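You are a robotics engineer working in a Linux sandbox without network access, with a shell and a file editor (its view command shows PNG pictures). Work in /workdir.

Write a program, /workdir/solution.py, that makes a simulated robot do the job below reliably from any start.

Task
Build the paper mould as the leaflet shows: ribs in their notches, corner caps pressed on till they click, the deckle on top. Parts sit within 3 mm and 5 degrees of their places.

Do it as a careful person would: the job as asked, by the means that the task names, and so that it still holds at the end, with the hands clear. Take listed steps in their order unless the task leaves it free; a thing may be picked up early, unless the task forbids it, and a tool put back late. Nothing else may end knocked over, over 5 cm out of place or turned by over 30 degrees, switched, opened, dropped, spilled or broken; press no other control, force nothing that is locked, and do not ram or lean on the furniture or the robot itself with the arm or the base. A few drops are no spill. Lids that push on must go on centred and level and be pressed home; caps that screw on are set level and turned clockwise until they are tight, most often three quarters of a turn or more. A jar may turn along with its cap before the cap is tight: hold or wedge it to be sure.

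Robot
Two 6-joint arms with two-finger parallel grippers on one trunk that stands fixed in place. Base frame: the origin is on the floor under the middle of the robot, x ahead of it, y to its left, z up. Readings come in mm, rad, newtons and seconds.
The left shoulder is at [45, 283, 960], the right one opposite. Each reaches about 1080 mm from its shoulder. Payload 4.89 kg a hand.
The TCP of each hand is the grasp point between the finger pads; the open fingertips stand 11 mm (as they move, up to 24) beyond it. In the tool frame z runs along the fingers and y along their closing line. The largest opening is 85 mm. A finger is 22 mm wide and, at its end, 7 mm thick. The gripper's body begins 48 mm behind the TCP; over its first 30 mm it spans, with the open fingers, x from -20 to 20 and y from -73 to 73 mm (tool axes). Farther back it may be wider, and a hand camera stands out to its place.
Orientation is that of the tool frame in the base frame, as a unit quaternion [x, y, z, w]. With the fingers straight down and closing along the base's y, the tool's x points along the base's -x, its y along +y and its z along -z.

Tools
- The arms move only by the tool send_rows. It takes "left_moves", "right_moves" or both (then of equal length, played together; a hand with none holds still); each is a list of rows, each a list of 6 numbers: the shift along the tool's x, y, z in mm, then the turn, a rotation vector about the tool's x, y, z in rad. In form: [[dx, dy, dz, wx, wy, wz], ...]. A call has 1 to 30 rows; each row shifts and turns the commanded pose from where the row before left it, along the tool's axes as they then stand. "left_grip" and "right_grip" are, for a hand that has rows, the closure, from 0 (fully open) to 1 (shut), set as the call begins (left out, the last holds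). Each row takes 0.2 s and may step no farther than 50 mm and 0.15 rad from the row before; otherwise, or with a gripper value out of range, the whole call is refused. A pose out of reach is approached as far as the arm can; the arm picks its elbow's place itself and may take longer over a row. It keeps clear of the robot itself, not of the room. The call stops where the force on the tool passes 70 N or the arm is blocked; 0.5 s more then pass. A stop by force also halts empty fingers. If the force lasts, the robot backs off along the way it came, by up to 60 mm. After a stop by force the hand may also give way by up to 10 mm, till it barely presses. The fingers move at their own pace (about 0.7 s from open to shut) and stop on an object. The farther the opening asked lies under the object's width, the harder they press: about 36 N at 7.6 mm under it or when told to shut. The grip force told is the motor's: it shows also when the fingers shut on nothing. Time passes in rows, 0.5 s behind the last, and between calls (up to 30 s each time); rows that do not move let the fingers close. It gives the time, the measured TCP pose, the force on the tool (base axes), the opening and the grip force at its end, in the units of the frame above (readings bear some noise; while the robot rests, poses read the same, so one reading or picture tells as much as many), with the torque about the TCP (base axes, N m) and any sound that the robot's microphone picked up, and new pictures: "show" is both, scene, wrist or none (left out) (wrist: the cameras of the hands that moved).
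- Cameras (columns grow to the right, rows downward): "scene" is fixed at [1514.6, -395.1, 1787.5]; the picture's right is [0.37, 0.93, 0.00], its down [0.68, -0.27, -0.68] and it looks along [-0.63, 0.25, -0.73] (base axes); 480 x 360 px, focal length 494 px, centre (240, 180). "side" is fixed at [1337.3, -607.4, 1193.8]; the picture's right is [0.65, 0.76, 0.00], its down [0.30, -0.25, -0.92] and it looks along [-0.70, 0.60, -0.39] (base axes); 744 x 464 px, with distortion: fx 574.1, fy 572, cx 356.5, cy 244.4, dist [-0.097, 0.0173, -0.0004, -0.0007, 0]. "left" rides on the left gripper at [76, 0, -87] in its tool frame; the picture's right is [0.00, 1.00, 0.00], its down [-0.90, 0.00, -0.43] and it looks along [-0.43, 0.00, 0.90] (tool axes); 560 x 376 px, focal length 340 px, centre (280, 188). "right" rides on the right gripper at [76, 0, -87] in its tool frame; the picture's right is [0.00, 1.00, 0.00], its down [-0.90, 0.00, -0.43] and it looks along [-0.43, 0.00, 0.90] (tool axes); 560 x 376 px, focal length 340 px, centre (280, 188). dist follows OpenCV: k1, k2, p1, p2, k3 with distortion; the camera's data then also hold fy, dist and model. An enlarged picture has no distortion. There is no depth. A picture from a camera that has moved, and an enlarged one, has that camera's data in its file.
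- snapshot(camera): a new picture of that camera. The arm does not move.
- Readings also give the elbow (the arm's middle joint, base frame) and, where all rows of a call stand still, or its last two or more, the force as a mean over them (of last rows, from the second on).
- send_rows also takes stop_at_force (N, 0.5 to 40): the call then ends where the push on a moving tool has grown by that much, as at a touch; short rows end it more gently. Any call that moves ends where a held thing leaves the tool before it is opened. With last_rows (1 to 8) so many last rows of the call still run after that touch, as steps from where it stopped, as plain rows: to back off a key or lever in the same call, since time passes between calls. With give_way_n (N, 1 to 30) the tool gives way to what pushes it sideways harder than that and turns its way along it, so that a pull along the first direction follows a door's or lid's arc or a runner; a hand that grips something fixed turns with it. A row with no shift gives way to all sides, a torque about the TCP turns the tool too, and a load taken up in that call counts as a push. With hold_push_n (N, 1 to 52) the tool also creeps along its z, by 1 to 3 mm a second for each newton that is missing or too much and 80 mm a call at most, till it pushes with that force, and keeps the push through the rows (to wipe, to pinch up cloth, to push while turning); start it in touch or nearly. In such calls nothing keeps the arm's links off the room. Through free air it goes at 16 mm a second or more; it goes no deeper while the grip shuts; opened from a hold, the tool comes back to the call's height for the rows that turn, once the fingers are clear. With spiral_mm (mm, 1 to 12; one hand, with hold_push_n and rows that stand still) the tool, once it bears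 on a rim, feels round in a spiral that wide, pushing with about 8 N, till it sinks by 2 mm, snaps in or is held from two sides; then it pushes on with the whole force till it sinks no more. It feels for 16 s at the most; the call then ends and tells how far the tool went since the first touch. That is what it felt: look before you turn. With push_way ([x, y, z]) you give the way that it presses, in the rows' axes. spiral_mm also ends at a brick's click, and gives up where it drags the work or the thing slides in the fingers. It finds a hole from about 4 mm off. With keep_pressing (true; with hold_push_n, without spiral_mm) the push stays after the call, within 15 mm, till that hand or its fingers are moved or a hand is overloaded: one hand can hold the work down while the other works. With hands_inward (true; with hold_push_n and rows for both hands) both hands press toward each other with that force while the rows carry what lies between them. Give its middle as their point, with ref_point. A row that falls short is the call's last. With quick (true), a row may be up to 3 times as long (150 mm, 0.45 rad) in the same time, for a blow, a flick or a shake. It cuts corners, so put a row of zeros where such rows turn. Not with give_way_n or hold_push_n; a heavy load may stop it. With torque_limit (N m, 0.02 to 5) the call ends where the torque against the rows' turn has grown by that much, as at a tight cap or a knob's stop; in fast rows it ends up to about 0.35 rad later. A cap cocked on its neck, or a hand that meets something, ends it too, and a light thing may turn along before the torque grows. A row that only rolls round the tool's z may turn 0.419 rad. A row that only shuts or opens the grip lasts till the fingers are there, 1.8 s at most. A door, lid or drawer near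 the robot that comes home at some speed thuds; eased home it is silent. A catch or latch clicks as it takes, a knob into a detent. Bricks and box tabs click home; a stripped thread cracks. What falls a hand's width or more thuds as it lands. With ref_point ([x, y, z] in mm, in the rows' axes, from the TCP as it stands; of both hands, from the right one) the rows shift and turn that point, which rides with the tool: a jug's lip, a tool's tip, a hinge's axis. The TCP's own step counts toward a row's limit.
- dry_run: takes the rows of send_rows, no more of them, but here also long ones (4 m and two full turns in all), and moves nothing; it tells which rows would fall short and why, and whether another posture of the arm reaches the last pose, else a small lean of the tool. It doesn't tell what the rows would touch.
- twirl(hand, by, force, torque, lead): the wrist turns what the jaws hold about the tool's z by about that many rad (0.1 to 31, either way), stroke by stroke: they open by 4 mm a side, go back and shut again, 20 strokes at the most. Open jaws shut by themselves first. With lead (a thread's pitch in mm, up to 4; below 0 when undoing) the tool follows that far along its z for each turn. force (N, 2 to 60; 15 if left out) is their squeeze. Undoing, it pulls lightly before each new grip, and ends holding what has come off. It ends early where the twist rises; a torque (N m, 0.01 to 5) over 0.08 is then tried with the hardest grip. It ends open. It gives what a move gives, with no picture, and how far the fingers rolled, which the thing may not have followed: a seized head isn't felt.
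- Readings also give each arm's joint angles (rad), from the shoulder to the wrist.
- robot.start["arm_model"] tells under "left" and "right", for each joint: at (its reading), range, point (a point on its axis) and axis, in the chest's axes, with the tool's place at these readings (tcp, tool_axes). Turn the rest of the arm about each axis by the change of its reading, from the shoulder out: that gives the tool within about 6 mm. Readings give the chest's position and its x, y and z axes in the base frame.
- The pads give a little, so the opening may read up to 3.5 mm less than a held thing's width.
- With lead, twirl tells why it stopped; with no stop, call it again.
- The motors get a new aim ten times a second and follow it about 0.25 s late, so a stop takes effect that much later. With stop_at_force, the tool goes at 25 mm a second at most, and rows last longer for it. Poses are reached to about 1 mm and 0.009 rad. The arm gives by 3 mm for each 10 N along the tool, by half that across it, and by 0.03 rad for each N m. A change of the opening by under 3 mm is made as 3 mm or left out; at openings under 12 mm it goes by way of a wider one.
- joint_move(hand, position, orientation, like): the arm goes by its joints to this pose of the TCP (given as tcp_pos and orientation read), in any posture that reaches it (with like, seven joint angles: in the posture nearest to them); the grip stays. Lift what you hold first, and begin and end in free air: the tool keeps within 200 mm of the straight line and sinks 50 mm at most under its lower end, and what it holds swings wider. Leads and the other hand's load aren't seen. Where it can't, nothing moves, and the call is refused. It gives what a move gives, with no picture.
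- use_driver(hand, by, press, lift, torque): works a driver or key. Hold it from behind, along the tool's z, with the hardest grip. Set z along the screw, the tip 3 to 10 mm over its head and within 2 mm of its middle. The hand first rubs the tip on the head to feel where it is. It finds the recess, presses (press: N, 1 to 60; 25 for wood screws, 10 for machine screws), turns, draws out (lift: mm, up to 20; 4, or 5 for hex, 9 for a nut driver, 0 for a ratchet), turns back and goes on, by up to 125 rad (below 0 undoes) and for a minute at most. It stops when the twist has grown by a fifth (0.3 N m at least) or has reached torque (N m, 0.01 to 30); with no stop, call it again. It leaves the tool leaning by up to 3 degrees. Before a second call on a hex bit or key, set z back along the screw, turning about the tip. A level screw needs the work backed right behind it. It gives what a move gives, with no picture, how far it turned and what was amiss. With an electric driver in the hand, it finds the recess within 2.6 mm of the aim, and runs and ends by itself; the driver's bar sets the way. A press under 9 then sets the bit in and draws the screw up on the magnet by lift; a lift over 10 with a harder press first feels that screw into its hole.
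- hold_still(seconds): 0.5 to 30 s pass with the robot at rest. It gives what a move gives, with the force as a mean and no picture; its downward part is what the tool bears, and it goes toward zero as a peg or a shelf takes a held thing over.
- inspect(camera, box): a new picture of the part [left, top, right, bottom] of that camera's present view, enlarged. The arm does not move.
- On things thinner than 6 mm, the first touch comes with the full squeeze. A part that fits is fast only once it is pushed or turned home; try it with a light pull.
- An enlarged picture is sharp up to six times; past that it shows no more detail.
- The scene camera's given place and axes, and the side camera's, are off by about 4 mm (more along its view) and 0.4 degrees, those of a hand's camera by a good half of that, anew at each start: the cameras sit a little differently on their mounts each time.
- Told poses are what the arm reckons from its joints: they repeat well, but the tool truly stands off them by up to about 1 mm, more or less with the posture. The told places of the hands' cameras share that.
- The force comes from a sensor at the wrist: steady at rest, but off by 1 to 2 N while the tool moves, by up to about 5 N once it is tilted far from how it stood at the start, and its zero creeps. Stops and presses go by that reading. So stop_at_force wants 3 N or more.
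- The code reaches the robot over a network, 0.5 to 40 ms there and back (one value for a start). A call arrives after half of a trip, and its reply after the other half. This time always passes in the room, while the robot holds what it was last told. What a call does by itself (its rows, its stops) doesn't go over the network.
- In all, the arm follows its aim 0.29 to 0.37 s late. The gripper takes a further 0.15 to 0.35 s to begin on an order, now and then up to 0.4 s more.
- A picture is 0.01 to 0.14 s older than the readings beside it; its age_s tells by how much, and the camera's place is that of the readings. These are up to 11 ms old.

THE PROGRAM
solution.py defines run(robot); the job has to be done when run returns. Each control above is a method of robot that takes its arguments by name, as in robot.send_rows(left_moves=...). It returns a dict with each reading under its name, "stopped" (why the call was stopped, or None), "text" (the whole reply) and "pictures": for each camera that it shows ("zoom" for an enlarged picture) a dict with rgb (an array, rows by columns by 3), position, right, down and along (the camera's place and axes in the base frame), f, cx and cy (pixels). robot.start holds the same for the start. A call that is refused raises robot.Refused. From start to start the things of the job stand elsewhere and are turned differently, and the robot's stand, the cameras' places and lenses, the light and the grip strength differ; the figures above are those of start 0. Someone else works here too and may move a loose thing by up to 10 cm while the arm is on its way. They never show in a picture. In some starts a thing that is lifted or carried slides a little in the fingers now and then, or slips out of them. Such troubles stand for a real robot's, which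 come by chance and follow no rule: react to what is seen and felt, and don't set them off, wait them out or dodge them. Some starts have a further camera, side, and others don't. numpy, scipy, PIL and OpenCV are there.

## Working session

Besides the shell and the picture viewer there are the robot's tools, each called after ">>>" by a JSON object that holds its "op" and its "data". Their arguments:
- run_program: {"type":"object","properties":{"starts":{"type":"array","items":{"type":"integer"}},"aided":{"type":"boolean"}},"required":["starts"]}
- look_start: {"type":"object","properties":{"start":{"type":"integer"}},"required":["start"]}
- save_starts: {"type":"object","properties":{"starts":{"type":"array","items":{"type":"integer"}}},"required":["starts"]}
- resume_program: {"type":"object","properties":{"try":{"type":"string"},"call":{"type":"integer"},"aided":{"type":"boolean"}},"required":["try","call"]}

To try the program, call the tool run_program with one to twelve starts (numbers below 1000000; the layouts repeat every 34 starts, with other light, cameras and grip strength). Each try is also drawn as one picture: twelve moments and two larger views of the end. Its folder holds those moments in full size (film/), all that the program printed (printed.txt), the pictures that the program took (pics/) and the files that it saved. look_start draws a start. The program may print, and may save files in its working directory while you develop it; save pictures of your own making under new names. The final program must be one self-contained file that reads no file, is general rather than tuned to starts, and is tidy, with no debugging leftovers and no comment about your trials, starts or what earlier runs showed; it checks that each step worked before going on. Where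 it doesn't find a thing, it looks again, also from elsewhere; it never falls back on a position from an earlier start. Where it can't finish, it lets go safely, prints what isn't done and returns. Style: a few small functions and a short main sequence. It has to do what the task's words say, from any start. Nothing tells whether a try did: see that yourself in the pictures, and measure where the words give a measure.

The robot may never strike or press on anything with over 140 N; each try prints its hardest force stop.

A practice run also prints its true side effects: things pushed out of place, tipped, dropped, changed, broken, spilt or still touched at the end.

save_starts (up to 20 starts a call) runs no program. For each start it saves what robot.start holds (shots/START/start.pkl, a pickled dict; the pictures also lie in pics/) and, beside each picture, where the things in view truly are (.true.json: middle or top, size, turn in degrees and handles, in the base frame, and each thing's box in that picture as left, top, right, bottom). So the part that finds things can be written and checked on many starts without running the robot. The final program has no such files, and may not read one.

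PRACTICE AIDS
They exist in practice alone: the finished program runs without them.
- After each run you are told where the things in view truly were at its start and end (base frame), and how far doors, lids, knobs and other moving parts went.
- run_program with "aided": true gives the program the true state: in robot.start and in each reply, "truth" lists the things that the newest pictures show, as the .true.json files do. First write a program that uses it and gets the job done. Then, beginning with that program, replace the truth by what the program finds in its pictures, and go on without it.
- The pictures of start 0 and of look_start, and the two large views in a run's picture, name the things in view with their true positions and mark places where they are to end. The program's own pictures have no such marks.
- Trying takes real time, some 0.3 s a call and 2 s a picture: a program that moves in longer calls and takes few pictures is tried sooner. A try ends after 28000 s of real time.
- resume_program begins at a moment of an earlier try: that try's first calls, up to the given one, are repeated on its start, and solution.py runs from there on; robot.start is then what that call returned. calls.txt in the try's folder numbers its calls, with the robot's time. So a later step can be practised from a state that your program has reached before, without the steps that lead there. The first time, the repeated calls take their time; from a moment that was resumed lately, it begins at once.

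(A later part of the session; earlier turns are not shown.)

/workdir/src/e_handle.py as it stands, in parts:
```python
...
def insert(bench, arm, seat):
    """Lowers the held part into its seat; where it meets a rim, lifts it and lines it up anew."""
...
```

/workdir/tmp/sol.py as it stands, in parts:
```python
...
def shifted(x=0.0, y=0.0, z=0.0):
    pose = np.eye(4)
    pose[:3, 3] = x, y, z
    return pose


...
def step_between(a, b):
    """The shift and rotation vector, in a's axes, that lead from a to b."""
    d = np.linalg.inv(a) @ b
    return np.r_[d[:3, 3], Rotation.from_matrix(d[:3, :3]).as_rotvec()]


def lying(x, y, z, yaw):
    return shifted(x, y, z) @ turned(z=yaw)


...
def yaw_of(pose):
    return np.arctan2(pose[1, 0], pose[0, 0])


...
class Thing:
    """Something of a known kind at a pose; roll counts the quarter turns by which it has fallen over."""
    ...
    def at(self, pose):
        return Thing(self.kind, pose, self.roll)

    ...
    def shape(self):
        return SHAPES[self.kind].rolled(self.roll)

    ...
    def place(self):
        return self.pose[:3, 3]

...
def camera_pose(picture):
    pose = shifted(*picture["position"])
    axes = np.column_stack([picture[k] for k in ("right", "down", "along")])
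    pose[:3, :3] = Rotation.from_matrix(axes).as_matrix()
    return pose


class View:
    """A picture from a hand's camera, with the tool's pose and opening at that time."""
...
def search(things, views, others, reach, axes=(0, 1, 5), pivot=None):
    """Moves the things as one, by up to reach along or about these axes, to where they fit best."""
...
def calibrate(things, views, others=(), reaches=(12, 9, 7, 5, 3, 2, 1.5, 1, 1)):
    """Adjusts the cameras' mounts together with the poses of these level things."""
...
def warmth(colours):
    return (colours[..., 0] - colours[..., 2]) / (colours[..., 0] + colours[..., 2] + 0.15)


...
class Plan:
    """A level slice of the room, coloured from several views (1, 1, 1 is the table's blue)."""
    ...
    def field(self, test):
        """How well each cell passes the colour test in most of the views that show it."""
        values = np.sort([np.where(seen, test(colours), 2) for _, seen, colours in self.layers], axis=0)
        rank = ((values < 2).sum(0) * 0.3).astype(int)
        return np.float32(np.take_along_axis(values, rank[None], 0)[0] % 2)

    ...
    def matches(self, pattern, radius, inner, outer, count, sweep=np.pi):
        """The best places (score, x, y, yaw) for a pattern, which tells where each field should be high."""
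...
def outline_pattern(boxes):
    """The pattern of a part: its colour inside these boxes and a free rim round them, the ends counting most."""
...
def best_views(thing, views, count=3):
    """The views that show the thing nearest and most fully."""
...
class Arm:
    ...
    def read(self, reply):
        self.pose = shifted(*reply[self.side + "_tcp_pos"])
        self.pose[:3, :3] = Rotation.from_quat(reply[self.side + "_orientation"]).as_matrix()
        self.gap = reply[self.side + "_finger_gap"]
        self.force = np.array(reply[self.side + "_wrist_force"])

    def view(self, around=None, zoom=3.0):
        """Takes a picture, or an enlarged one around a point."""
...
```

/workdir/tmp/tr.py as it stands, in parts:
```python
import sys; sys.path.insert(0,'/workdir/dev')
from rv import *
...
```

View /workdir/tmp/m210.png

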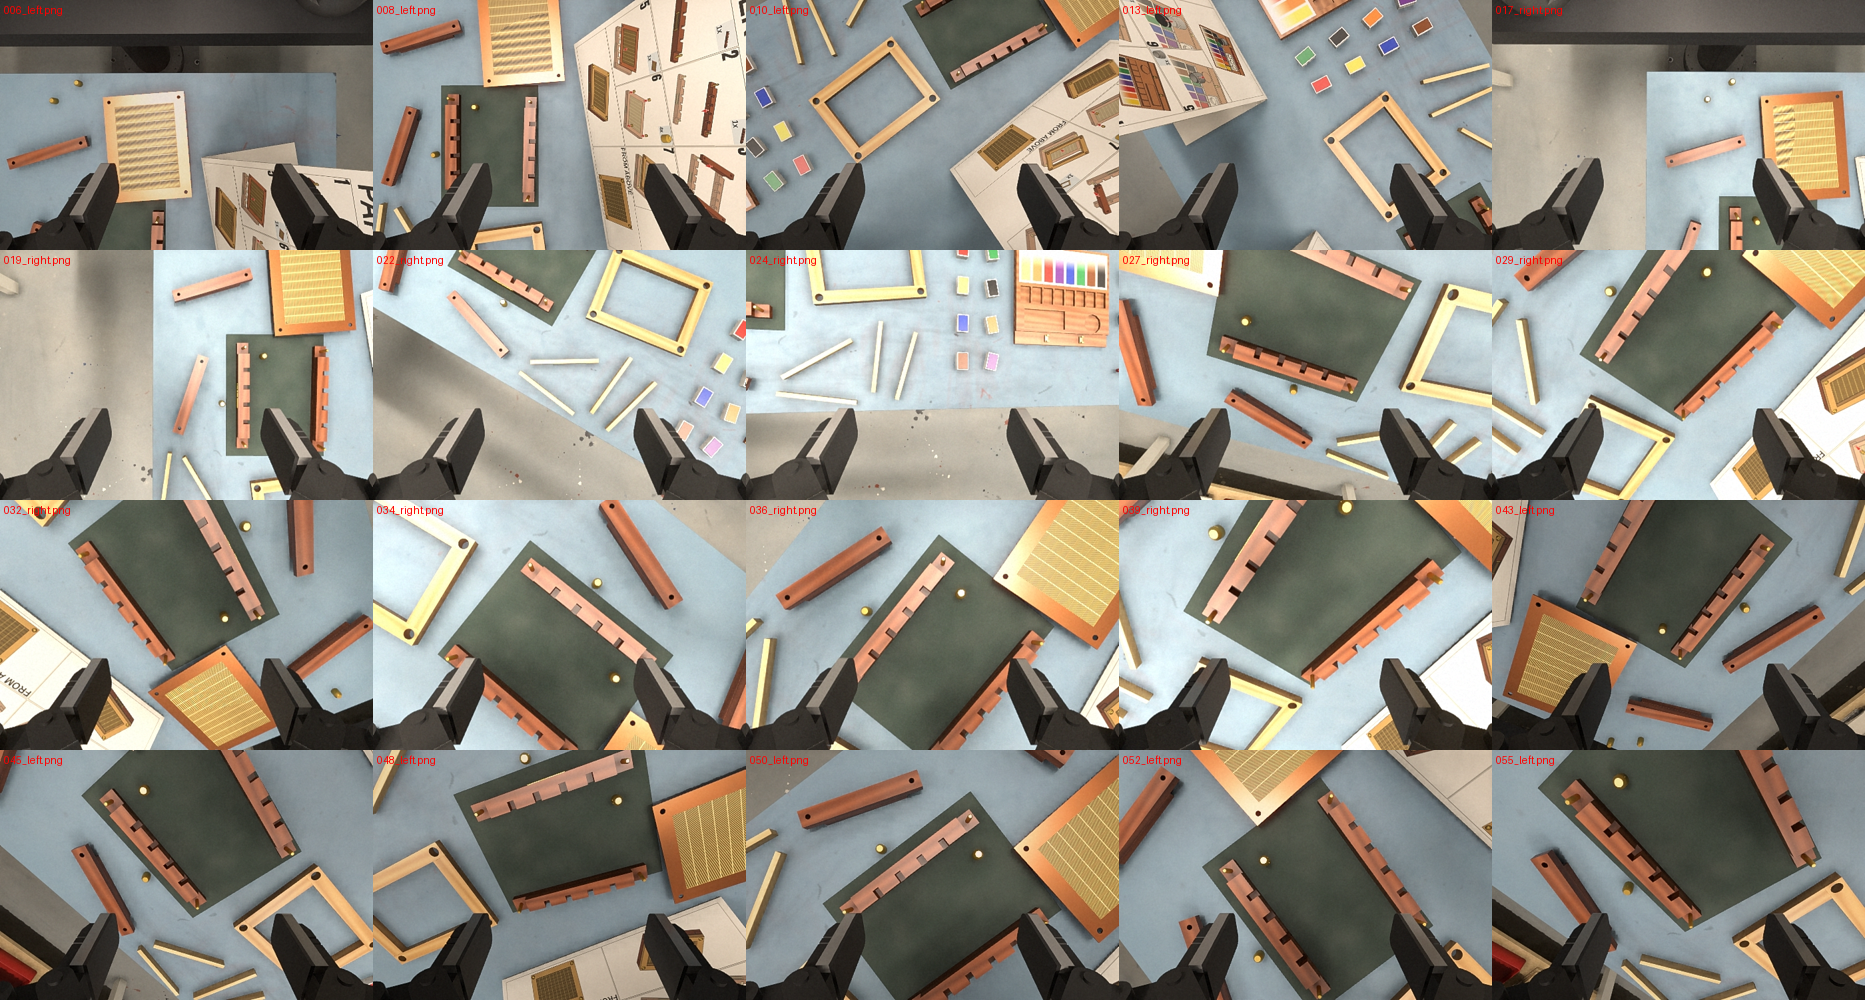

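```bash
cd /workdir && cat src/b_gfind.py; ls dev; grep -n "mat" src/a_geom.py
```

```text
def calibrate(things, views, others=(), reaches=(12, 9, 7, 5, 3, 2, 1.5, 1, 1)):
    """Adjusts the cameras' mounts together with the poses of these level things."""
    arms = list(dict.fromkeys(view.arm for view in views))
    spread = np.concatenate([[3, 3, 3, 0.006, 0.006, 0.006]] * len(arms) + [[9, 9, 5, 0.001, 0.001, 0.1]] * len(things))
    edges = edges_in(things, views, others)
    starts = [arm.told_mount for arm in arms] + [thing.pose for thing in things]
    for reach in reaches:
        poses = [arm.mount for arm in arms] + [thing.pose for thing in things]
        lhs = np.diag(1 / spread ** 2)
        rhs = -lhs @ np.concatenate([step_between(a, b) for a, b in zip(starts, poses)])
        for e in edges:
            e.measure(reach)
            offset, weight = e.equations()
            effect = np.zeros((len(offset), len(poses), 6))
            effect[:, arms.index(e.view.arm)] = e.by_mount
            effect[:, len(arms) + things.index(e.thing)] = e.by_pose
            effect = effect.reshape(len(offset), -1)
            lhs += 0.6 * effect.T * weight @ effect
            rhs += 0.6 * effect.T * weight @ offset
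        steps = np.linalg.solve(lhs, rhs).reshape(-1, 6)
        for arm, step in zip(arms, steps):
            arm.mount = arm.mount @ stepped(step)
        for thing, step in zip(things, steps[len(arms):]):
            thing.pose = thing.pose @ stepped(step)
    return support(edges)


# ---------------------------------------------------------------- finding things on the table

def warmth(colours):
    return (colours[..., 0] - colours[..., 2]) / (colours[..., 0] + colours[..., 2] + 0.15)


def ramp(values, low, high):
    return np.clip((values - low) / (high - low), 0, 1)


def is_table(colours):
    return ramp(warmth(colours), 0.09, 0.04) * ramp(colours[..., 1], 0.4, 0.6)


def is_mat(colours):
    return ramp(colours[..., 1], 0.85, 0.7) * ramp(warmth(colours), 0.22, 0.16)


def is_paper(colours):
    return ramp(colours[..., 0], 1.1, 1.3) * ramp(warmth(colours), 0.08, 0.12) * ramp(warmth(colours), 0.28, 0.24)


def is_part(colours):
    """Wood, copper and brass, and the glints on them."""
    glint = ramp(colours[..., 0], 1.25, 1.4) * ramp(warmth(colours), 0.06, 0.1)
    return np.maximum(ramp(warmth(colours), 0.14, 0.26), glint)


def is_brass_spot(colours):
    """Cells of a plan that are yellower than what lies round them."""
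    green, blue = colours[..., 1], colours[..., 2]
    yellow = np.uint8(255 * ramp((green - blue) / (green + blue + 0.05), 0, 1))
    return ramp(yellow / 255 - cv2.medianBlur(yellow, 15) / 255, 0.03, 0.1)


class Plan:
    """A level slice of the room, coloured from several views (1, 1, 1 is the table's blue)."""

    CELL = 2.0

    def __init__(self, views, centre, half):
        x, y = np.meshgrid(*[np.arange(c - h, c + h, self.CELL) for c, h in zip(centre, half)])
        self.points = np.dstack([x, y, np.full_like(x, centre[2])])
        self.layers = []
        for view in views:
            pixels = view.project(self.points)
            seen = view.inside(pixels)
            seen[seen] = ~view.behind_fingers(self.points[seen], 4.0)
            self.layers.append((view, seen, view.colours(pixels) / view.arm.table_blue))

    def blank(self, things):
        """Takes the cells that these things hide out of each view."""
        for view, seen, _ in self.layers if things else ():
            hidden = np.zeros(view.rgb.shape[:2], np.uint8)
            for thing in things:
                for b in thing.shape.solid + [[-1.5], [1.5]]:
                    corners = apply(thing.pose, list(itertools.product(*b.T)))
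                    if apply(np.linalg.inv(view.camera), corners)[:, 2].min() > 30:
                        cv2.fillConvexPoly(hidden, cv2.convexHull(np.int32(np.rint(view.project(corners)))), 1)
            column, row = np.rint(view.project(self.points[seen])).astype(int).T
            seen[seen] = hidden[row, column] == 0

    def field(self, test):
        """How well each cell passes the colour test in most of the views that show it."""
        values = np.sort([np.where(seen, test(colours), 2) for _, seen, colours in self.layers], axis=0)
        rank = ((values < 2).sum(0) * 0.3).astype(int)
        return np.float32(np.take_along_axis(values, rank[None], 0)[0] % 2)

    def unseen(self):
        return ~np.any([seen for _, seen, _ in self.layers], axis=0)

    def matches(self, pattern, radius, inner, outer, count, sweep=np.pi):
        """The best places (score, x, y, yaw) for a pattern, which tells where each field should be high."""
        size = int((radius + 10) / self.CELL)
        cells = np.dstack(np.meshgrid(*[np.arange(-size, size + 1) * self.CELL] * 2))
        turns = np.linspace(-sweep / 2, sweep / 2, max(1, int(sweep * radius / 5)), endpoint=False)
        best, turn, found = np.zeros_like(inner), np.zeros_like(inner), []
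        for yaw in turns:
            under, around = (cv2.filter2D(field, -1, k / k.sum(), borderType=cv2.BORDER_CONSTANT)
                             for field, k in zip((inner, outer), np.float32(pattern(cells @ turned(z=yaw)[:2, :2]))))
            turn[under * around ** 2 > best] = yaw
            best = np.maximum(best, under * around ** 2)
        for _ in range(count):
            at = np.unravel_index(best.argmax(), best.shape)
            found.append((best[at], *self.points[at][:2], turn[at]))
            local = (self.points - self.points[at]) @ turned(z=turn[at])[:3, :2]
            best[np.hypot(local[..., 0] / (10 + radius), local[..., 1] / 10) < 1] = 0
        return found


def outline_pattern(boxes):
    """The pattern of a part: its colour inside these boxes and a free rim round them, the ends counting most."""
    def pattern(cells):
        off = box_distance(cells, boxes[:, :, :2])
        ends = 1 + 2 * (np.abs(cells[..., 0]) > boxes[:, 1, 0].max() - 8)
        return ramp(off, 0, -2) * ends, ramp(off, 1, 3) * ramp(off, 9, 7) * ends
    return pattern


def leaflet_pattern(cells):
    """Paper along the leaflet's lower edge, with table before it and beside it."""
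    x, y = np.abs(cells[..., 0]), cells[..., 1]
    band = (y > 0) & (y < 24)
    return (x < 210) & band, ((x < 210) & (y < 0) & (y > -8)) | ((x > 220) & (x < 270) & band)


LYING_SPREAD = [3, 3, 1.0, 0.03, 0.008, 0.05]


def best_views(thing, views, count=3):
    """The views that show the thing nearest and most fully."""
    points = thing.outline
    shown = [(view.inside(view.project(points), 6) & ~view.behind_fingers(points)).mean() for view in views]
    worth = [share ** 2 * view.f / np.linalg.norm(view.camera[:3, 3] - thing.place)
             for share, view in zip(shown, views)]
    return [views[i] for i in np.argsort(worth)[::-1][:count] if shown[i] > 0.3]


def recognise(kind, pose, views, others):
    """Fits a part of this kind at about this pose, either way round; gives its support and the part."""
    trials = []
    for flip in (0, np.pi) if kind == "side rail" else (0,):
        thing = Thing(kind, pose @ turned(z=flip))
        chosen = best_views(thing, views)
        search([thing], chosen, others, 3.0, (0, 1) if kind == "cap" else (0, 1, 5))
        trials.append((fit([thing], chosen, others, LYING_SPREAD, (2, 1.5, 1, 0.6)), thing))
    return max(trials, key=lambda trial: trial[0])


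def find_parts(kinds, plan, views, known, table):
    """Looks in the plan for one part of each listed kind, the largest first."""
    found = []
    plan.blank(known)
    for kind in [kind for kind in SHAPES if kind in kinds]:
        seen = plan.field(is_part)
        off = np.min([thing.plan_distance(plan.points) for thing in known + found] + [seen + 99], axis=0)
        warm, free = np.float32(seen * (off > 2)), np.float32(np.maximum(1 - seen, off < 4))
        shape, wanted = SHAPES[kind], kinds.count(kind)
        places = plan.matches(outline_pattern(shape.solid), np.linalg.norm(shape.half), warm, free,
                              wanted + (8 if kind == "cap" else 3), 0 if kind == "cap" else np.pi)
        height = table + (REST_HEIGHT if kind == "screen" else 0.7)
        trials = [(score, *recognise(kind, lying(x, y, height, yaw), views, known + found))
                  for score, x, y, yaw in places if score > 0.45]
        DEBUG('trials', kind, trials)
        trials = sorted([t for t in trials if t[0] * t[1] > 0.42], key=lambda t: -t[0] * t[1])
        new = [thing for _, _, thing in trials[:wanted]]
        plan.blank(new)
        found += new
    return found


# The ways in which a part can come to lie: quarter turns about x, and half turns about the upright.
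LIES = {"side rail": list(itertools.product((0, 1, 3), (0, 1))), "end rail": [(0, 0), (1, 0), (1, 1), (2, 0)],
        "rib": [(0, 0), (1, 0)], "deckle": [(0, 0)], "cap": [(0, 0)] + [(3, k / 6) for k in range(12)]}
LEANING_SPREAD = [5, 5, 4, 0.15, 0.08, 0.05]


def resting_pose(thing, others, table):
    """How the thing would come to rest if it were let down on to the table and the other things."""
    level = levelled(thing.pose)
    under = np.vstack([np.mgrid[x0 + 2:x1 - 1:3, y0 + 2:y1 - 1:3, z:z + 1].reshape(3, -1).T
                       for (x0, y0, z), (x1, y1, _) in thing.shape.solid])
    floor = np.maximum(np.max([other.top_at(apply(level, under)) for other in others], axis=0), table) - under[:, 2]
    slopes = np.array(list(itertools.product(np.linspace(-0.6, 0.6, 121) if thing.kind != "cap" else [0],
                                             np.linspace(-0.3, 0.3, 31) if thing.kind == "deckle" else [0])))
    heights = (floor - slopes @ under[:, :2].T).max(1) + 0.01 * np.abs(slopes).sum(1)
    pitch, roll = np.arctan(slopes[heights.argmin()])
    return shifted(z=heights.min() - level[2, 3]) @ level @ turned(x=roll, y=-pitch)


def recognise_fallen(kind, x, y, yaw, views, others, table):
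    """Fits a part near this place in all the ways it can lie; gives the support and the part for each."""
    for roll, turn in LIES[kind]:
        thing = Thing(kind, lying(x, y, table, yaw + turn * np.pi), roll)
        chosen = best_views(thing, views, 4)
        for reach in (9.0 if kind != "cap" else 5.0, 3.0):
            thing.pose = resting_pose(thing, others, table)
            search([thing], chosen, others, reach)
        if thing.place[2] < table + 3.5 or kind == "cap":
            yield fit([thing], chosen, others, LYING_SPREAD[:5] + [3 / thing.radius], (2.5, 2, 1.5, 1, 0.6)), thing
            continue
        for twist in (0,) if kind == "deckle" else (0, -0.4, 0.4):
            middle = thing.height / 2
            leaning = thing.at(thing.pose @ shifted(z=middle) @ turned(x=twist) @ shifted(z=-middle))
            search([leaning], chosen, others, 6.0, (1, 2, 4))
            fit([leaning], chosen, others, LEANING_SPREAD, (3, 2.5, 2))
            yield fit([leaning], chosen, others, LEANING_SPREAD, (2, 1.5, 1, 0.6)), leaning


def find_fallen(last, views, others, table):
    """The support and the likeliest part of this kind round its last place, however it lies and on whatever."""
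    kind, near = last.kind, last.place
    shape, small = SHAPES[kind].rolled(int(kind == "rib")), kind == "cap"
    screens = [other for other in others if other.kind == "screen" and small]
    known = [other for other in others if other.kind == kind
             or other.kind != "mat" and all(screen.plan_distance(other.place) > 0 for screen in screens)]
    places = []
    for height in (6, 18, 32):
        plan = Plan(views, (*near[:2], table + height), (280, 280))
        plan.blank(known)
        warm = plan.field(is_brass_spot if small else is_part)
        places += plan.matches(outline_pattern(shape.solid), np.linalg.norm(shape.half),
                               warm + np.float32(0.35 * plan.unseen()), 1 - warm, 2, 0 if small else np.pi)
    places = sorted(places, reverse=True)[:4]
    if kind == "deckle":
        places += [(0.8, near[0] + x, near[1] + y, yaw_of(last.pose)) for x in (-20, 0, 20) for y in (-20, 0, 20)]
    trials = [(score ** 2 * fitting, fitting, thing) for score, *place in places if score > 0.4
              for fitting, thing in recognise_fallen(kind, *place, views, others, table)]
    DEBUG("fallen", [tuple(round(v, 2) for v in place[:3]) for place in places[:4]], " ".join(f"{t[2].roll}:{t[1]:.2f}" for t in sorted(trials, key=lambda t: -t[0])[:6]))
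    return max(trials, key=lambda trial: trial[0], default=(0, 0, None))[1:]
al.py
base.py
build.sh
calls.py
dbg.py
dk.py
drift.py
ed.py
fake.py
fallen.py
fing.py
flip.py
lay.py
lean.py
lint.py
mont.py
near.py
odd.py
p1.py
p10.py
p11.py
p2.py
p3.py
p4.py
p5.py
p6.py
p7.py
p8.py
p9.py
reach.py
rec.py
rv.py
scr.py
scr2.py
scr3.py
scr4.py
sum.py
sv.py
sw.py
t1.py
t2.py
t20.py
t21.py
t22.py
t3.py
t4.py
t5.py
t6.py
t7.py
t8.py
t9.py
tr.py
wrap.py
zs.py
21:# ---------------------------------------------------------------- poses (4 x 4 matrices)
31:    pose[:3, :3] = Rotation.from_rotvec([x, y, z]).as_matrix()
43:    return np.r_[d[:3, 3], Rotation.from_matrix(d[:3, :3]).as_rotvec()]
172:    "mat": Shape([box(-125, 125, -100, 100, MAT_THICKNESS - 0.7, MAT_THICKNESS)]),
```

```bash
cd /workdir && cat runs/036_start210/pics/027_right.json; echo; cat dev/base.py; cat dev/rec.py | head -60; cat dev/wrap.py | head -60; sed -n 1,80p src/c_arm.py; grep -h "^calibration\|^workplace" runs/03[0-2]*/log.txt | cut -c1-150 | head -80
```

```text
{"position": [573.4, 82.1, 1057.5], "right": [0.9414, 0.3375, 0.0054], "down": [0.3023, -0.8499, 0.4317], "along": [0.1502, -0.4047, -0.9021], "f": 339.5, "cx": 280.0, "cy": 188.0, "age_s": 0.108}
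import numpy as np, pickle, cv2
from scipy.spatial.transform import Rotation as Rot
np.set_printoptions(precision=2,suppress=True,linewidth=160)
def Rz(a): return Rot.from_rotvec([0,0,a]).as_matrix()
def Ry(a): return Rot.from_rotvec([0,a,0]).as_matrix()
def Rx(a): return Rot.from_rotvec([a,0,0]).as_matrix()
DOWN=np.diag([-1.,1.,-1.])
def down(yaw=0,pitch=0): return Rz(yaw)@DOWN@Ry(pitch)
class B:
    def __init__(s,robot):
        s.robot=robot; s.r=robot.start; s.log=[]
    def pose(s,h):
        return np.array(s.r[h+'_tcp_pos'],float),Rot.from_quat(s.r[h+'_orientation']).as_matrix()
    def rows(s,p0,R0,p1,R1,step=40,turn=0.13,n=None):
        rv=Rot.from_matrix(R0.T@R1).as_rotvec()
        n=n or int(max(1,np.ceil(np.linalg.norm(p1-p0)/step),np.ceil(np.linalg.norm(rv)/turn)))
        out=[]
        for i in range(n):
            R=R0@Rot.from_rotvec(rv*i/n).as_matrix()
            out.append([float(v) for v in np.r_[R.T@(p1-p0)/n,rv/n]])
        return out
    def go(s,h,p=None,R=None,grip=None,step=40,**kw):
        p0,R0=s.pose(h)
        p=p0 if p is None else np.array(p,float); R=R0 if R is None else R
        rows=s.rows(p0,R0,p,R,step)
        for i in range(0,len(rows),30):
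            a={h+'_moves':rows[i:i+30]}
            if grip is not None: a[h+'_grip']=grip
            s.r=s.robot.send_rows(**a,**kw)
            if s.r['stopped']: print('stopped',s.r['stopped']); break
        return s.r
    def shot(s,cam,tag='',box=None):
        r=s.robot.snapshot(camera=cam) if box is None else s.robot.inspect(camera=cam,box=[int(b) for b in box])
        p=list(r['pictures'].values())[0]
        s.log.append(dict(tag=tag,cam=cam,pic=p,left=s.pose('left'),right=s.pose('right'),truth=r.get('truth')))
        return p
    def save(s,name='log.pkl'): pickle.dump(s.log,open(name,'wb'))
def proj(p,P):
    d=np.array(P,float)-p['position']
    z=d@p['along']
    return np.stack([p['cx']+p['f']*(d@p['right'])/z, p['cy']+p['f']*(d@p['down'])/z],-1)
CAM_P=np.array([76.,0,-87]); CAM_A=np.array([-0.43,0,0.9028]); CAM_TILT=0.4443
def view_pose(target,dist,yaw,pitch):
    R=down(yaw,pitch)
    c=np.array(target,float)-dist*(R@CAM_A)
    return c-R@CAM_P,R
def go2(b,pl,Rl,pr,Rr,n=None,**kw):
    a=b.pose('left'); c=b.pose('right')
    n=n or max(len(b.rows(*a,np.array(pl,float),Rl)),len(b.rows(*c,np.array(pr,float),Rr)))
    L=b.rows(*a,np.array(pl,float),Rl,n=n); R=b.rows(*c,np.array(pr,float),Rr,n=n)
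    for i in range(0,n,30):
        b.r=b.robot.send_rows(left_moves=L[i:i+30],right_moves=R[i:i+30],**kw)
    return b.r
def show(b,tag):
    r=b.r
    print(tag,'t',r['t'],'L',r['left_tcp_pos'],r['left_wrist_force'],'R',r['right_tcp_pos'],r['right_wrist_force'],r['stopped'])

class Recorder:
    def __init__(s,robot):
        s._r=robot; s.start=robot.start; s.Refused=robot.Refused; s.log=[('start',{},robot.start)]
    def __getattr__(s,name):
        f=getattr(s._r,name)
        def call(**kw):
            r=f(**kw); s.log.append((name,kw,r)); return r
        return call
    def save(s):
        import pickle,copy
        out=[]
        for n,kw,r in s.log:
            r=dict(r)
            r['pictures']={k:{**p,'rgb':cv2.imencode('.png',np.asarray(p['rgb']))[1]} for k,p in (r.get('pictures') or {}).items()}
            out.append((n,kw,r))
        pickle.dump(out,open('rec.pkl','wb'))


# ======== dev wrapper
import pickle, traceback, time
np.set_printoptions(precision=2, suppress=True, linewidth=220)
_D = {"bench": None, "n": 0, "rec": None, "dump": []}
def _fmt(a):
    if isinstance(a, Thing): return f"<{a.kind}{"~"*a.roll} {a.place.round(1)} {np.degrees(yaw_of(a.pose)):.1f}>"
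    if isinstance(a, View): return f"v{a.id}"
    if isinstance(a, np.ndarray) and a.shape == (4, 4): return f"P{a[:3,3].round(1)}{Rotation.from_matrix(a[:3,:3]).as_euler('xyz',degrees=True).round(1)}"
    if isinstance(a, np.ndarray) and a.shape == (6,): return f"[{a[0]:.2f} {a[1]:.2f} {a[2]:.2f}|{a[3]*1e3:.0f} {a[4]*1e3:.0f} {a[5]*1e3:.1f}]"
    if isinstance(a, (list, tuple)): return "(" + " ".join(_fmt(x) for x in a) + ")"
    if isinstance(a, (float, np.floating)): return f"{a:.2f}"
    return str(a).replace("\n", " ")
_vinit = View.__init__
def _vi(self, picture, arm):
    _vinit(self, picture, arm)
    self.id = len(_D["rec"].log) - 1 if _D["rec"] else -1
View.__init__ = _vi
def DEBUG(tag, *args):
    if tag == "bench": _D["bench"] = args[0]; return
    b = _D["bench"]
    if tag == "trials": args = (args[0], " ".join(f"{t[0]:.2f}/{t[1]:.2f}" for t in args[1]))
    if tag == "built": args = args[1:]
    views = [v for a in args for v in (a if isinstance(a, list) else [a]) if isinstance(v, View)]
    if views and b:
        _D["dump"].append((tag, [(v.id, v.arm.side, v.tool, v.gap, v.arm.mount) for v in views], [(t.kind, t.pose, t.roll) for t in b.parts]))
    print(f"#{len(_D['rec'].log) - 1}", tag, *[_fmt(a) for a in args], file=_D["out"], flush=True)
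class Recorder:
    def __init__(s, robot):
        s._r = robot; s.start = robot.start; s.Refused = robot.Refused; s.log = []; s.keep('start', {}, robot.start)
    def keep(s, n, kw, r):
        r = dict(r)
        r['pictures'] = {k: {**p, 'rgb': cv2.imencode('.png', np.asarray(p['rgb']))[1]} for k, p in (r.get('pictures') or {}).items()}
        s.log.append((n, kw, r))
    def __getattr__(s, name):
        f = getattr(s._r, name)
        def call(**kw):
            r = f(**kw); s.keep(name, kw, r)
            if r.get("stopped") and "stop_at_force" not in kw: DEBUG("STOPPED", r["stopped"])
            for line in r["text"].split("\n"):
                if "sound" in line or "heard" in line: DEBUG("SOUND", line)
            return r
        return call
_run = run
def run(robot):
    _D["rec"] = Recorder(robot); _D["out"] = open("log.txt", "w"); t0 = time.time()
    try:
        _run(_D["rec"])
    except Exception:
        DEBUG("CRASH", traceback.format_exc()); print(traceback.format_exc()[-400:])
    DEBUG("end", _D["rec"].log[-1][2].get("t"), time.time() - t0, time.process_time())
    pickle.dump((_D["rec"].log, _D["dump"]), open("rec.pkl", "wb"))


# ---------------------------------------------------------------- the arms

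UPPER_ARM, FOREARM, WRIST_OFFSET, WRIST_LINK, HAND_LENGTH = 425.0, 392.0, 134.0, 100.0, 242.0
ROLL_LIMIT, SHOULDER_SWEEP, TRUNK_RADIUS = 2.95, 235.0, 95.0
HAND_BALLS = [[0, 0, -190, 48], [0, 0, -130, 45], [0, 45, -60, 26], [0, -45, -60, 26], [76, 0, -92, 26]]
TRAVEL_HEIGHT, LOAD_HEIGHT = 80.0, 46.0


def glide(a, b, pace, long_way=False, count=1):
    """Poses from a to b, at most pace mm apart; the tool tilts and turns about the upright evenly on the way."""
    change = b @ np.linalg.inv(a)
    axis = np.cross(UP, change[:3, 2])
    tilt = unit(axis) * np.arctan2(np.linalg.norm(axis), change[2, 2])
    turn = yaw_of(turned(*-tilt) @ change)
    tilt = tilt @ turned(z=turn)[:3, :3]
    turn -= long_way * np.copysign(2 * np.pi, turn)
    way = b[:3, 3] - a[:3, 3]
    count = max(count, int(np.ceil(np.linalg.norm(way) / pace)),
                int(np.ceil((abs(turn) + np.linalg.norm(tilt)) / min(0.14, max(pace, 12) / 200))))
    t = np.arange(1, count + 1)[:, None] / count
    poses = np.tile(np.eye(4), (count, 1, 1))
    poses[:, :3, :3] = (Rotation.from_rotvec(t * turn * UP) * Rotation.from_rotvec(t * tilt)
                        * Rotation.from_matrix(a[:3, :3])).as_matrix()
    poses[:, :3, 3] = a[:3, 3] + t * way
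    return list(poses)


def distance_between(balls, others):
    """For each moment, how far two arms given as balls stay apart."""
    apart = np.linalg.norm(balls[:, :, None, :3] - others[:, None, :, :3], axis=3)
    return (apart - balls[:, :, None, 3] - others[:, None, :, 3]).min((1, 2))


class Arm:
    """One arm: its readings, the pose it was last told (aim), its camera and its reach."""

    def __init__(self, bench, side):
        self.bench, self.side, self.sign = bench, side, 1 if side == "left" else -1
        start = bench.robot.start
        model = start["arm_model"][side]
        self.base = np.add(model["point"][0], start["chest position"])
        self.read(start)
        self.aim = self.pose
        tool = self.pose.copy()
        tool[:3, :3] = Rotation.from_matrix(np.transpose(model["tool_axes"])).as_matrix()
        self.told_mount = np.linalg.inv(tool) @ camera_pose(start["pictures"][side])
        self.mount = self.told_mount
        self.held = self.grip = self.origin = self.table_blue = None
        self.home, self.parked = shifted(330, self.sign * 500, bench.table + 370) @ FINGERS_DOWN, False

    @property
    def load(self):
        """The pose of the held part."""
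        return self.pose @ np.linalg.inv(self.grip)

    def read(self, reply):
        self.pose = shifted(*reply[self.side + "_tcp_pos"])
        self.pose[:3, :3] = Rotation.from_quat(reply[self.side + "_orientation"]).as_matrix()
        self.gap = reply[self.side + "_finger_gap"]
        self.force = np.array(reply[self.side + "_wrist_force"])

    def view(self, around=None, zoom=3.0):
        """Takes a picture, or an enlarged one around a point."""
        robot = self.bench.robot
        if around is None:
            picture = robot.snapshot(camera=self.side)["pictures"][self.side]
        else:
            whole = View(robot.start["pictures"][self.side], self)
            half = np.rint(whole.size / zoom / 2)
            middle = np.rint(np.clip(whole.project(around), half, whole.size - half))
            frame = [int(v) for v in np.r_[middle - half, middle + half]]
            picture = robot.inspect(camera=self.side, box=frame)["pictures"]["zoom"]
        self.pose = self.pose.copy()
        self.pose[:3, :3] = (camera_pose(picture) @ np.linalg.inv(self.told_mount))[:3, :3]
        return View(picture, self)

    def posture(self, poses, gap=85.0):
        """For each pose: spare reach, the last joint's angle, and the arm as balls (x, y, z, radius)."""
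```

>>> {"op": "save_starts", "data": {"starts": [210]}}

```text
shots/210: start.pkl, pics/000_scene.true.json, pics/000_right.true.json, pics/000_left.true.json, pics/000_side.true.json
```

```bash
cd /workdir && cat dev/build.sh; ls runs | awk -F_ '{print $1}' | sort | uniq -c | tr '\n' ' '; for f in runs/0[23]*/log.txt; do l=$(grep -m1 " calibration" $f | cut -c1-140); [ -n "$l" ] && echo "$(echo $l | awk '{print $3}') $(dirname $f | xargs basename) $l"; done | sort -n | head -30
```

```text
#!/bin/bash
cd /workdir
if [ "$1" = final ]; then cat src/*.py | grep -v '^ *DEBUG(' > solution.py; else cat src/*.py dev/wrap.py $1 > solution.py; fi
python3 -m py_compile solution.py && wc -l solution.py
      1 003       1 004       1 005       1 006       1 007       1 008       1 009      12 010       1 011       1 012       2 013       3 014       3 015       4 016       4 017       4 018       6 019       8 020      10 021      12 022      10 023       5 024       4 025       6 026      12 027      12 028      12 029      11 030       4 031      12 032      12 033       2 034       4 035      12 036 0.66 027_start134 #45 calibration 0.66 P[649.4  20.  739.2][ 0. -0.  0.] ([-0.23 1.50 1.14|-2 3 -0.5] [1.73 -0.11 1.48|-0 -5 2.7])
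0.71 020_start100 #45 calibration 0.71 P[650.4  20.4 739.2][-0. -0. -0.] ([-1.25 -0.32 -3.30|1 -4 4.4] [1.58 -1.18 -2.54|-2 -1 -1.0])
0.71 021_start100 #45 calibration 0.71 P[650.4  20.2 739.1][-0. -0. -0.] ([-1.39 -0.74 -3.00|-0 -4 5.1] [1.16 -1.27 -2.33|-2 0 0.1])
0.71 030_start168 #45 calibration 0.71 P[649.6  19.8 738.7][0. 0. 0.] ([-0.58 -1.81 -1.74|1 -1 -2.8] [-2.16 0.19 -6.89|-5 -1 3.8])
0.72 031_start168 #45 calibration 0.72 P[649.7  19.9 738.5][ 0.  0. -0.] ([-1.12 -1.43 -1.59|2 0 -2.3] [-2.41 0.42 -6.74|-5 -0 4.6])
0.73 032_start176 #45 calibration 0.73 P[599.9  20.5 739.2][ 0.   0.  -0.1] ([-0.40 -0.03 -1.46|2 -6 -0.0] [-1.99 -1.55 1.14|5 1 2.1])
0.73 035_start195 #45 calibration 0.73 P[650.5  20.4 739.9][0. 0. 0.] ([-0.63 1.80 -4.76|-2 -2 4.6] [-1.77 0.91 2.48|-2 -1 0.6])
0.74 035_start176 #45 calibration 0.74 P[599.8  20.4 739.2][ 0.   0.  -0.1] ([-1.33 0.04 -1.57|3 -4 0.6] [-1.83 -2.22 0.93|3 0 1.5])
0.75 028_start143 #45 calibration 0.75 P[649.5  70.7 741.1][ 0.  -0.   0.2] ([1.22 0.92 -0.09|-5 -0 3.1] [-1.07 0.59 1.24|1 -4 -2.1])
0.75 029_start186 #45 calibration 0.75 P[649.9 119.7 738.9][-0.  -0.  -0.1] ([0.30 -0.07 -4.24|-3 1 2.1] [0.83 -0.38 -0.46|-2 0 2.5])
0.77 023_start128 #45 calibration 0.77 P[599.7 -29.8 739.7][ 0.  -0.  -0.1] ([-0.28 -1.79 0.75|-3 6 5.9] [-0.16 -0.15 0.53|-3 -6 3.2])
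0.77 029_start158 #45 calibration 0.77 P[649.7  70.4 739.4][-0.  -0.   0.1] ([0.73 -1.05 -3.69|2 2 -0.4] [0.46 -1.76 1.79|-5 1 2.1])
0.78 023_start124 #45 calibration 0.78 P[649.1  69.9 739.3][-0.  -0.   0.1] ([-0.12 -0.08 -1.77|-2 1 -0.3] [0.45 0.30 3.20|-1 -3 0.8])
0.78 026_start22 #45 calibration 0.78 P[650.   70.5 739.8][ 0.  0. -0.] ([0.93 1.93 -1.20|1 -1 0.1] [-0.51 0.07 1.26|-2 3 1.0])
0.78 028_start152 #45 calibration 0.78 P[650.4 119.7 739.4][0.  0.  0.1] ([-0.60 0.45 -2.93|4 2 -7.1] [-2.40 -0.29 3.19|-5 1 -4.3])
0.79 022_start118 #45 calibration 0.79 P[649.9 120.4 738.6][ 0.  -0.  -0.1] ([-0.25 0.20 0.51|-1 -0 3.2] [-1.56 0.46 0.16|3 -2 -1.2])
0.79 025_start22 #45 calibration 0.79 P[649.9  70.3 739.2][ 0.  0. -0.] ([-0.13 1.21 -0.79|1 1 1.5] [-0.90 0.06 1.91|-1 3 0.8])
0.81 027_start140 #45 calibration 0.81 P[700.  -30.3 740. ][-0. -0.  0.] ([-0.75 0.31 -0.38|-2 -0 -4.8] [-0.38 -1.04 0.49|-2 -4 1.7])
0.81 027_start143 #45 calibration 0.81 P[648.7  70.5 740.3][0.  0.  0.1] ([0.46 0.13 0.25|-5 2 6.6] [-0.31 -0.12 1.84|1 -6 -2.3])
0.83 034_start195 #45 calibration 0.83 P[650.5  20.5 739.5][ 0. -0.  0.] ([-1.45 1.87 -4.37|-1 0 5.9] [-1.64 -0.09 2.87|-4 -1 1.3])
0.84 020_start108 #45 calibration 0.84 P[600.1  19.1 738.9][-0. -0.  0.] ([1.20 -3.16 -0.86|-6 2 -2.5] [0.57 -1.77 -1.06|-6 -1 -0.2])
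0.84 021_start108 #45 calibration 0.84 P[600.1  19.  738.9][-0. -0. -0.] ([1.75 -3.11 -0.84|-6 1 -1.8] [0.40 -2.02 -0.95|-6 -1 0.3])
0.84 026_start13 #45 calibration 0.84 P[600.2 -29.7 739.3][ 0. -0.  0.] ([1.14 1.26 -4.50|4 2 1.7] [1.25 0.99 1.92|-0 -2 0.9])
0.84 027_start142 #45 calibration 0.84 P[599.9  19.9 739.2][ 0. -0.  0.] ([-0.32 1.69 -1.29|-5 1 -3.2] [-1.10 0.41 4.28|-5 0 0.6])
0.84 030_start193 #45 calibration 0.84 P[700.5  69.6 739.2][-0.  -0.  -0.1] ([-0.72 0.44 -3.54|-0 2 -0.8] [1.09 -1.66 -3.86|-4 -4 -1.7])
0.85 022_start122 #45 calibration 0.85 P[700.2  69.4 739.4][-0. -0. -0.] ([1.54 -0.53 -2.07|-1 2 3.0] [2.57 -2.16 -2.95|1 2 -1.1])
0.85 023_start127 #45 calibration 0.85 P[650.2  19.8 739. ][ 0. -0.  0.] ([-1.08 0.17 -2.74|-1 -1 -0.6] [0.36 1.03 -3.67|-3 4 1.3])
0.85 024_start127 #45 calibration 0.85 P[650.2  19.8 739.2][ 0. -0. -0.] ([-1.00 0.23 -2.91|-0 -1 -0.6] [0.43 1.43 -3.81|-2 4 0.9])
0.85 025_start13 #45 calibration 0.85 P[600.3 -29.5 739. ][0. 0. 0.] ([1.54 0.33 -4.44|2 2 2.1] [1.41 0.96 1.97|-1 -3 0.7])
0.85 028_start151 #45 calibration 0.85 P[599.7 -79.8 738.9][-0.  0. -0.] ([-0.04 1.72 -0.71|-1 -6 0.9] [-2.16 2.37 -3.89|-1 1 -1.9])
```

```bash
cd /workdir && cat > dev/cal.py <<'EOF'
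"""Offline replay of the survey from a run's pictures."""
import sys,glob,json,pickle,types,os
import numpy as np, cv2
from PIL import Image
np.set_printoptions(precision=2,suppress=True,linewidth=200)
src="".join(open(f).read() for f in sorted(glob.glob('/workdir/src/*.py')))
G={'DEBUG':lambda *a:None}
exec(compile(src,'sol','exec'),G); globals().update({k:v for k,v in G.items() if not k.startswith('__')})
class FakeArm:
    def __init__(s,side): s.side=side; s.gap=85.1
def load(run):
    arms={}
    for side in('left','right'):
        a=FakeArm(side)
        a.told_mount=np.eye(4); a.told_mount[:3,3]=[76,0,-87]
        t=0.4443
        a.told_mount[:3,:3]=np.column_stack([[0,1,0],[-np.cos(t),0,-np.sin(t)],[-np.sin(t),0,np.cos(t)]])
        a.mount=a.told_mount; arms[side]=a
    calls=[l.split()[-1] for l in open(f'/workdir/runs/{run}/calls.txt')]
    fs=sorted(f for f in glob.glob(f'/workdir/runs/{run}/pics/*.json') if not os.path.basename(f).startswith('000') and ('left' in f or 'right' in f))
    fs.sort(key=lambda f:int(os.path.basename(f).split('_')[0]))
    views=[]
    for f in fs[:20]:
        p=json.load(open(f)); p['rgb']=np.array(Image.open(f[:-4]+'png').convert('RGB'))
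        a=arms['left' if 'left' in f else 'right']
        a.pose=camera_pose(p)@np.linalg.inv(a.told_mount)
        v=View(p,a); v.name=os.path.basename(f); views.append(v)
    return arms,views
def workplace(arms,views):
    for arm in arms.values():
        pixels = np.vstack([view.rgb.reshape(-1, 3)[::7] for view in views if view.arm is arm])
        arm.table_blue = np.median(pixels[warmth(pixels / 150) < np.percentile(warmth(pixels / 150), 12)], 0)
    plan, mat = Plan(views, (680, 100, 740.), (450, 420)), Thing("mat", None)
    green = plan.field(is_mat)
    score, x, y, yaw = plan.matches(outline_pattern(mat.shape.solid), mat.radius, green + 0.3 * plan.field(is_part), 1 - green, 1)[0]
    mat.pose=lying(x,y,740.,yaw)
    return score,mat,plan
if __name__=='__main__':
    arms,views=load(sys.argv[1])
    score,mat,plan=workplace(arms,views[:8])
    print(score,mat.place,np.degrees(yaw_of(mat.pose)))
    cv2.imwrite('/workdir/tmp/green.png',np.hstack([plan.field(is_mat),plan.field(is_part),plan.field(is_table)])*255)
    vs=views[8:]+best_views(mat,views[:8],4)
    f=calibrate([mat],vs)
    print(f,mat.place,np.degrees(yaw_of(mat.pose)),[step_between(a.told_mount,a.mount)*[1,1,1,1e3,1e3,1e3] for a in arms.values()])
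EOF
python3 dev/cal.py 036_start210; python3 dev/cal.py 036_start211
```

```text
0.71538603 [600.  10. 740.] 1.2722218725854067e-14
0.33006093432633715 [599.78   9.35 736.76] 0.03038463561441191 [array([-2.04, -0.37, -1.56,  3.91, -5.3 ,  1.25]), array([ 1.92,  0.07, -2.43,  3.43, -4.31, -0.43])]
0.8753004 [650.  68. 740.] 1.2722218725854067e-14
0.9320388349514563 [650.26  70.08 738.48] 0.06076560965010947 [array([-0.23,  1.37,  1.67, -0.36,  4.64, -2.9 ]), array([-0.83, -2.98, -2.32, -1.94,  4.01, -3.61])][ WARN:0@2.977] global loadsave.cpp:1063 imwrite_ Unsupported depth image for selected encoder is fallbacked to CV_8U.
[ WARN:0@2.854] global loadsave.cpp:1063 imwrite_ Unsupported depth image for selected encoder is fallbacked to CV_8U.
```

```bash
cd /workdir && cat > dev/cal2.py <<'EOF'
import sys,time
sys.path.insert(0,'/workdir/dev')
from cal import *
def one(run):
    try:
        arms,views=load(run)
        if len(views)<20: return run+' short'
        score,mat,plan=workplace(arms,views[:8])
        vs=views[8:]+best_views(mat,views[:8],4)
        start=mat.pose; out=[]
        t=time.time()
        for dx,dy in ((0,0),(0,10),(0,-10),(10,0),(-10,0)):
            for a in arms.values(): a.mount=a.told_mount
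            mat.pose=start@shifted(dx,dy)
            f=calibrate([mat],vs); out.append(f"{f:.2f}@{mat.place[0]:.1f},{mat.place[1]:.1f}")
        t1=time.time()
        for a in arms.values(): a.mount=a.told_mount
        mat.pose=start
        search([mat],vs,(),15.0)
        s=mat.place.copy()
        f=calibrate([mat],vs)
        return f"{run} {score:.2f} {start[0,3]:.0f},{start[1,3]:.0f} | {' '.join(out)} | S {s[0]:.0f},{s[1]:.0f} {f:.2f}@{mat.place[0]:.1f},{mat.place[1]:.1f} t{(t1-t)/5:.1f},{time.time()-t1:.1f}"
    except Exception as e: return run+' '+repr(e)
if __name__=='__main__':
    from multiprocessing import Pool
    runs=[os.path.basename(r) for pat in sys.argv[1:] for r in sorted(glob.glob('/workdir/runs/'+pat))]
    with Pool(os.cpu_count()) as p:
        for l in p.imap(one,runs): print(l,flush=True)
EOF
nproc; OMP_NUM_THREADS=1 OPENBLAS_NUM_THREADS=1 timeout 550 python3 dev/cal2.py '036_*' 027_start134 020_start100 030_start168 032_start176 035_start195 028_start143 029_start186
```

```text
2
036_start201 0.75 698,-30 | 0.95@699.9,-30.0 0.35@698.5,-19.3 0.40@697.3,-33.2 0.94@699.9,-30.0 0.58@691.0,-29.9 | S 700,-30 0.94@699.9,-30.0 t0.1,0.2
036_start202 0.74 650,18 | 0.71@651.0,19.5 0.41@651.1,25.9 0.37@651.0,9.1 0.69@651.0,19.6 0.40@640.2,19.3 | S 650,18 0.71@651.0,19.5 t0.1,0.2
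036_start203 0.77 650,20 | 0.81@649.8,20.2 0.30@650.0,29.1 0.80@649.8,20.2 0.59@662.5,20.2 0.74@648.9,20.1 | S 650,20 0.81@649.8,20.2 t0.1,0.2
036_start204 0.83 650,22 | 0.92@649.9,20.5 0.44@649.3,34.3 0.92@649.9,20.5 0.91@649.9,20.5 0.58@647.4,20.5 | S 650,20 0.92@649.9,20.5 t0.1,0.2
036_start205 0.90 596,22 | 0.91@599.8,20.0 0.89@599.8,20.0 0.72@599.8,19.5 0.91@599.8,20.0 0.52@588.9,20.0 | S 601,22 0.91@599.8,20.0 t0.1,0.2
036_start206 0.82 650,18 | 0.85@649.4,18.9 0.85@649.3,18.9 0.39@649.4,11.6 0.84@649.4,18.9 0.85@649.4,18.9 | S 650,18 0.85@649.4,18.9 t0.1,0.2
036_start207 0.79 702,-30 | 0.85@700.8,-29.2 0.82@701.0,-29.1 0.84@700.8,-29.3 0.84@700.9,-29.2 0.84@700.8,-29.3 | S 702,-28 0.84@700.8,-29.2 t0.1,0.2
036_start208 0.82 702,-28 | 0.85@700.1,-29.1 0.84@700.1,-29.0 0.84@700.1,-29.1 0.51@711.9,-28.4 0.85@700.1,-29.1 | S 702,-28 0.85@700.1,-29.1 t0.1,0.2
036_start210 0.72 600,10 | 0.33@599.8,9.4 0.74@600.6,20.7 0.35@599.8,0.7 0.26@607.3,11.7 0.24@596.1,10.5 | S 600,22 0.74@600.6,20.7 t0.1,0.2
036_start211 0.88 650,68 | 0.93@650.3,70.1 0.93@650.3,70.1 0.43@650.2,62.9 0.93@650.3,70.1 0.93@650.2,70.1 | S 650,70 0.93@650.3,70.1 t0.1,0.2
036_start212 0.92 602,-30 | 0.84@600.3,-30.1 0.82@600.3,-30.0 0.42@600.4,-37.4 0.82@600.4,-30.1 0.83@600.3,-30.0 | S 602,-30 0.84@600.3,-30.1 t0.1,0.2
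036_start229 0.75 652,20 | 0.82@650.2,19.9 0.81@650.2,19.9 0.80@650.3,19.9 0.46@660.4,19.7 0.81@650.2,19.9 | S 650,20 0.82@650.2,19.9 t0.1,0.2
027_start134 0.73 650,22 | 0.64@650.2,20.4 0.37@650.5,29.2 0.55@649.4,19.4 0.60@650.8,20.6 0.40@646.5,20.5 | S 650,20 0.61@650.0,20.3 t0.1,0.2
020_start100 0.77 650,20 | 0.69@650.6,20.3 0.40@650.7,26.7 0.38@650.6,10.5 0.67@650.7,20.4 0.38@640.4,20.2 | S 650,20 0.69@650.6,20.3 t0.1,0.2
030_start168 0.77 650,22 | 0.69@649.2,19.8 0.39@649.4,27.5 0.33@649.7,16.4 0.70@649.5,19.8 0.37@642.4,19.4 | S 650,20 0.69@649.2,19.8 t0.1,0.2
032_start176 0.73 602,24 | 0.72@599.9,20.4 0.42@599.1,33.8 0.45@601.6,19.2 0.74@600.7,21.1 0.73@599.5,20.2 | S 602,22 0.74@599.6,20.1 t0.1,0.2
035_start195 0.74 650,22 | 0.75@650.4,20.3 0.35@649.3,26.1 0.75@650.4,20.3 0.75@650.5,20.3 0.74@650.4,20.3 | S 650,22 0.75@650.4,20.3 t0.1,0.2
028_start143 0.85 650,70 | 0.78@649.7,70.3 0.78@649.7,70.3 0.74@649.4,69.9 0.78@649.7,70.4 0.78@649.7,70.3 | S 648,70 0.78@649.7,70.3 t0.1,0.2
029_start186 0.79 648,120 | 0.76@649.9,119.6 0.51@649.9,126.0 0.69@649.9,118.9 0.76@649.9,119.6 0.76@650.0,119.6 | S 650,120 0.76@649.9,119.6 t0.1,0.2
```

```bash
cd /workdir && cat > dev/cal3.py <<'EOF'
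import sys,time,itertools
sys.path.insert(0,'/workdir/dev')
from cal import *
def one(run):
    try:
        arms,views=load(run)
        if len(views)<20: return None
        score,mat,plan=workplace(arms,views[:8])
        vs=views[8:]+best_views(mat,views[:8],4)
        start=mat.pose; out=[]
        for dx,dy in itertools.product((0,-8,8),repeat=2):
            for a in arms.values(): a.mount=a.told_mount
            m=mat.at(start@shifted(dx,dy))
            f=calibrate([m],vs); out.append((f,m.place-[0,20,0]))
        err=lambda p:np.abs((p[:2]+25)%50-25).max()
        f,p=max(out,key=lambda t:t[0])
        wrong=max([t[0] for t in out if err(t[1])>2.5],default=0)
        return (err(p),f,wrong,err(start[:3,3]-[0,20,0]),sum(err(t[1])<1.5 for t in out),out[0][0],run)
    except Exception as e: return None
if __name__=='__main__':
    from multiprocessing import Pool
    runs=[os.path.basename(r) for pat in sys.argv[1:] for r in sorted(glob.glob('/workdir/runs/'+pat))]
    with Pool(2) as p: res=[r for r in p.imap(one,runs) if r]
    print(len(res))
    fm=lambda r:"err %.1f fit %.2f wrong %.2f coarse %.0f good %d first %.2f %s"%r
    for k in (lambda r:-r[0],lambda r:r[1]-r[2],lambda r:-r[3],lambda r:r[4]):
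        print(*[fm(r) for r in sorted(res,key=k)[:5]],sep='\n'); print()
EOF
OMP_NUM_THREADS=1 OPENBLAS_NUM_THREADS=1 timeout 570 python3 dev/cal3.py '02[2-9]_*' '03*'
```

```text
130
err 2.5 fit 0.84 wrong 0.84 coarse 2 good 1 first 0.84 033_start199
err 1.6 fit 0.87 wrong 0.00 coarse 2 good 6 first 0.84 033_start194
err 1.5 fit 0.80 wrong 0.34 coarse 4 good 3 first 0.79 027_start135
err 1.3 fit 0.72 wrong 0.49 coarse 2 good 4 first 0.72 023_start124
err 1.3 fit 0.93 wrong 0.58 coarse 2 good 8 first 0.93 035_start187

err 2.5 fit 0.84 wrong 0.84 coarse 2 good 1 first 0.84 033_start199
err 0.2 fit 0.72 wrong 0.53 coarse 2 good 6 first 0.71 028_start152
err 1.3 fit 0.72 wrong 0.49 coarse 2 good 4 first 0.72 023_start124
err 0.4 fit 0.75 wrong 0.51 coarse 2 good 6 first 0.75 022_start118
err 0.6 fit 0.75 wrong 0.50 coarse 0 good 4 first 0.73 025_start22

err 0.7 fit 0.75 wrong 0.36 coarse 10 good 3 first 0.33 036_start210
err 0.3 fit 0.97 wrong 0.00 coarse 4 good 9 first 0.97 023_start132
err 1.5 fit 0.80 wrong 0.34 coarse 4 good 3 first 0.79 027_start135
err 0.5 fit 0.84 wrong 0.46 coarse 4 good 5 first 0.84 027_start142
err 0.2 fit 0.98 wrong 0.48 coarse 4 good 6 first 0.97 029_start165

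err 2.5 fit 0.84 wrong 0.84 coarse 2 good 1 first 0.84 033_start199
err 1.5 fit 0.80 wrong 0.34 coarse 4 good 3 first 0.79 027_start135
err 1.0 fit 0.71 wrong 0.43 coarse 2 good 3 first 0.71 036_start202
err 0.7 fit 0.75 wrong 0.36 coarse 10 good 3 first 0.33 036_start210
err 1.3 fit 0.72 wrong 0.49 coarse 2 good 4 first 0.72 023_start124
```

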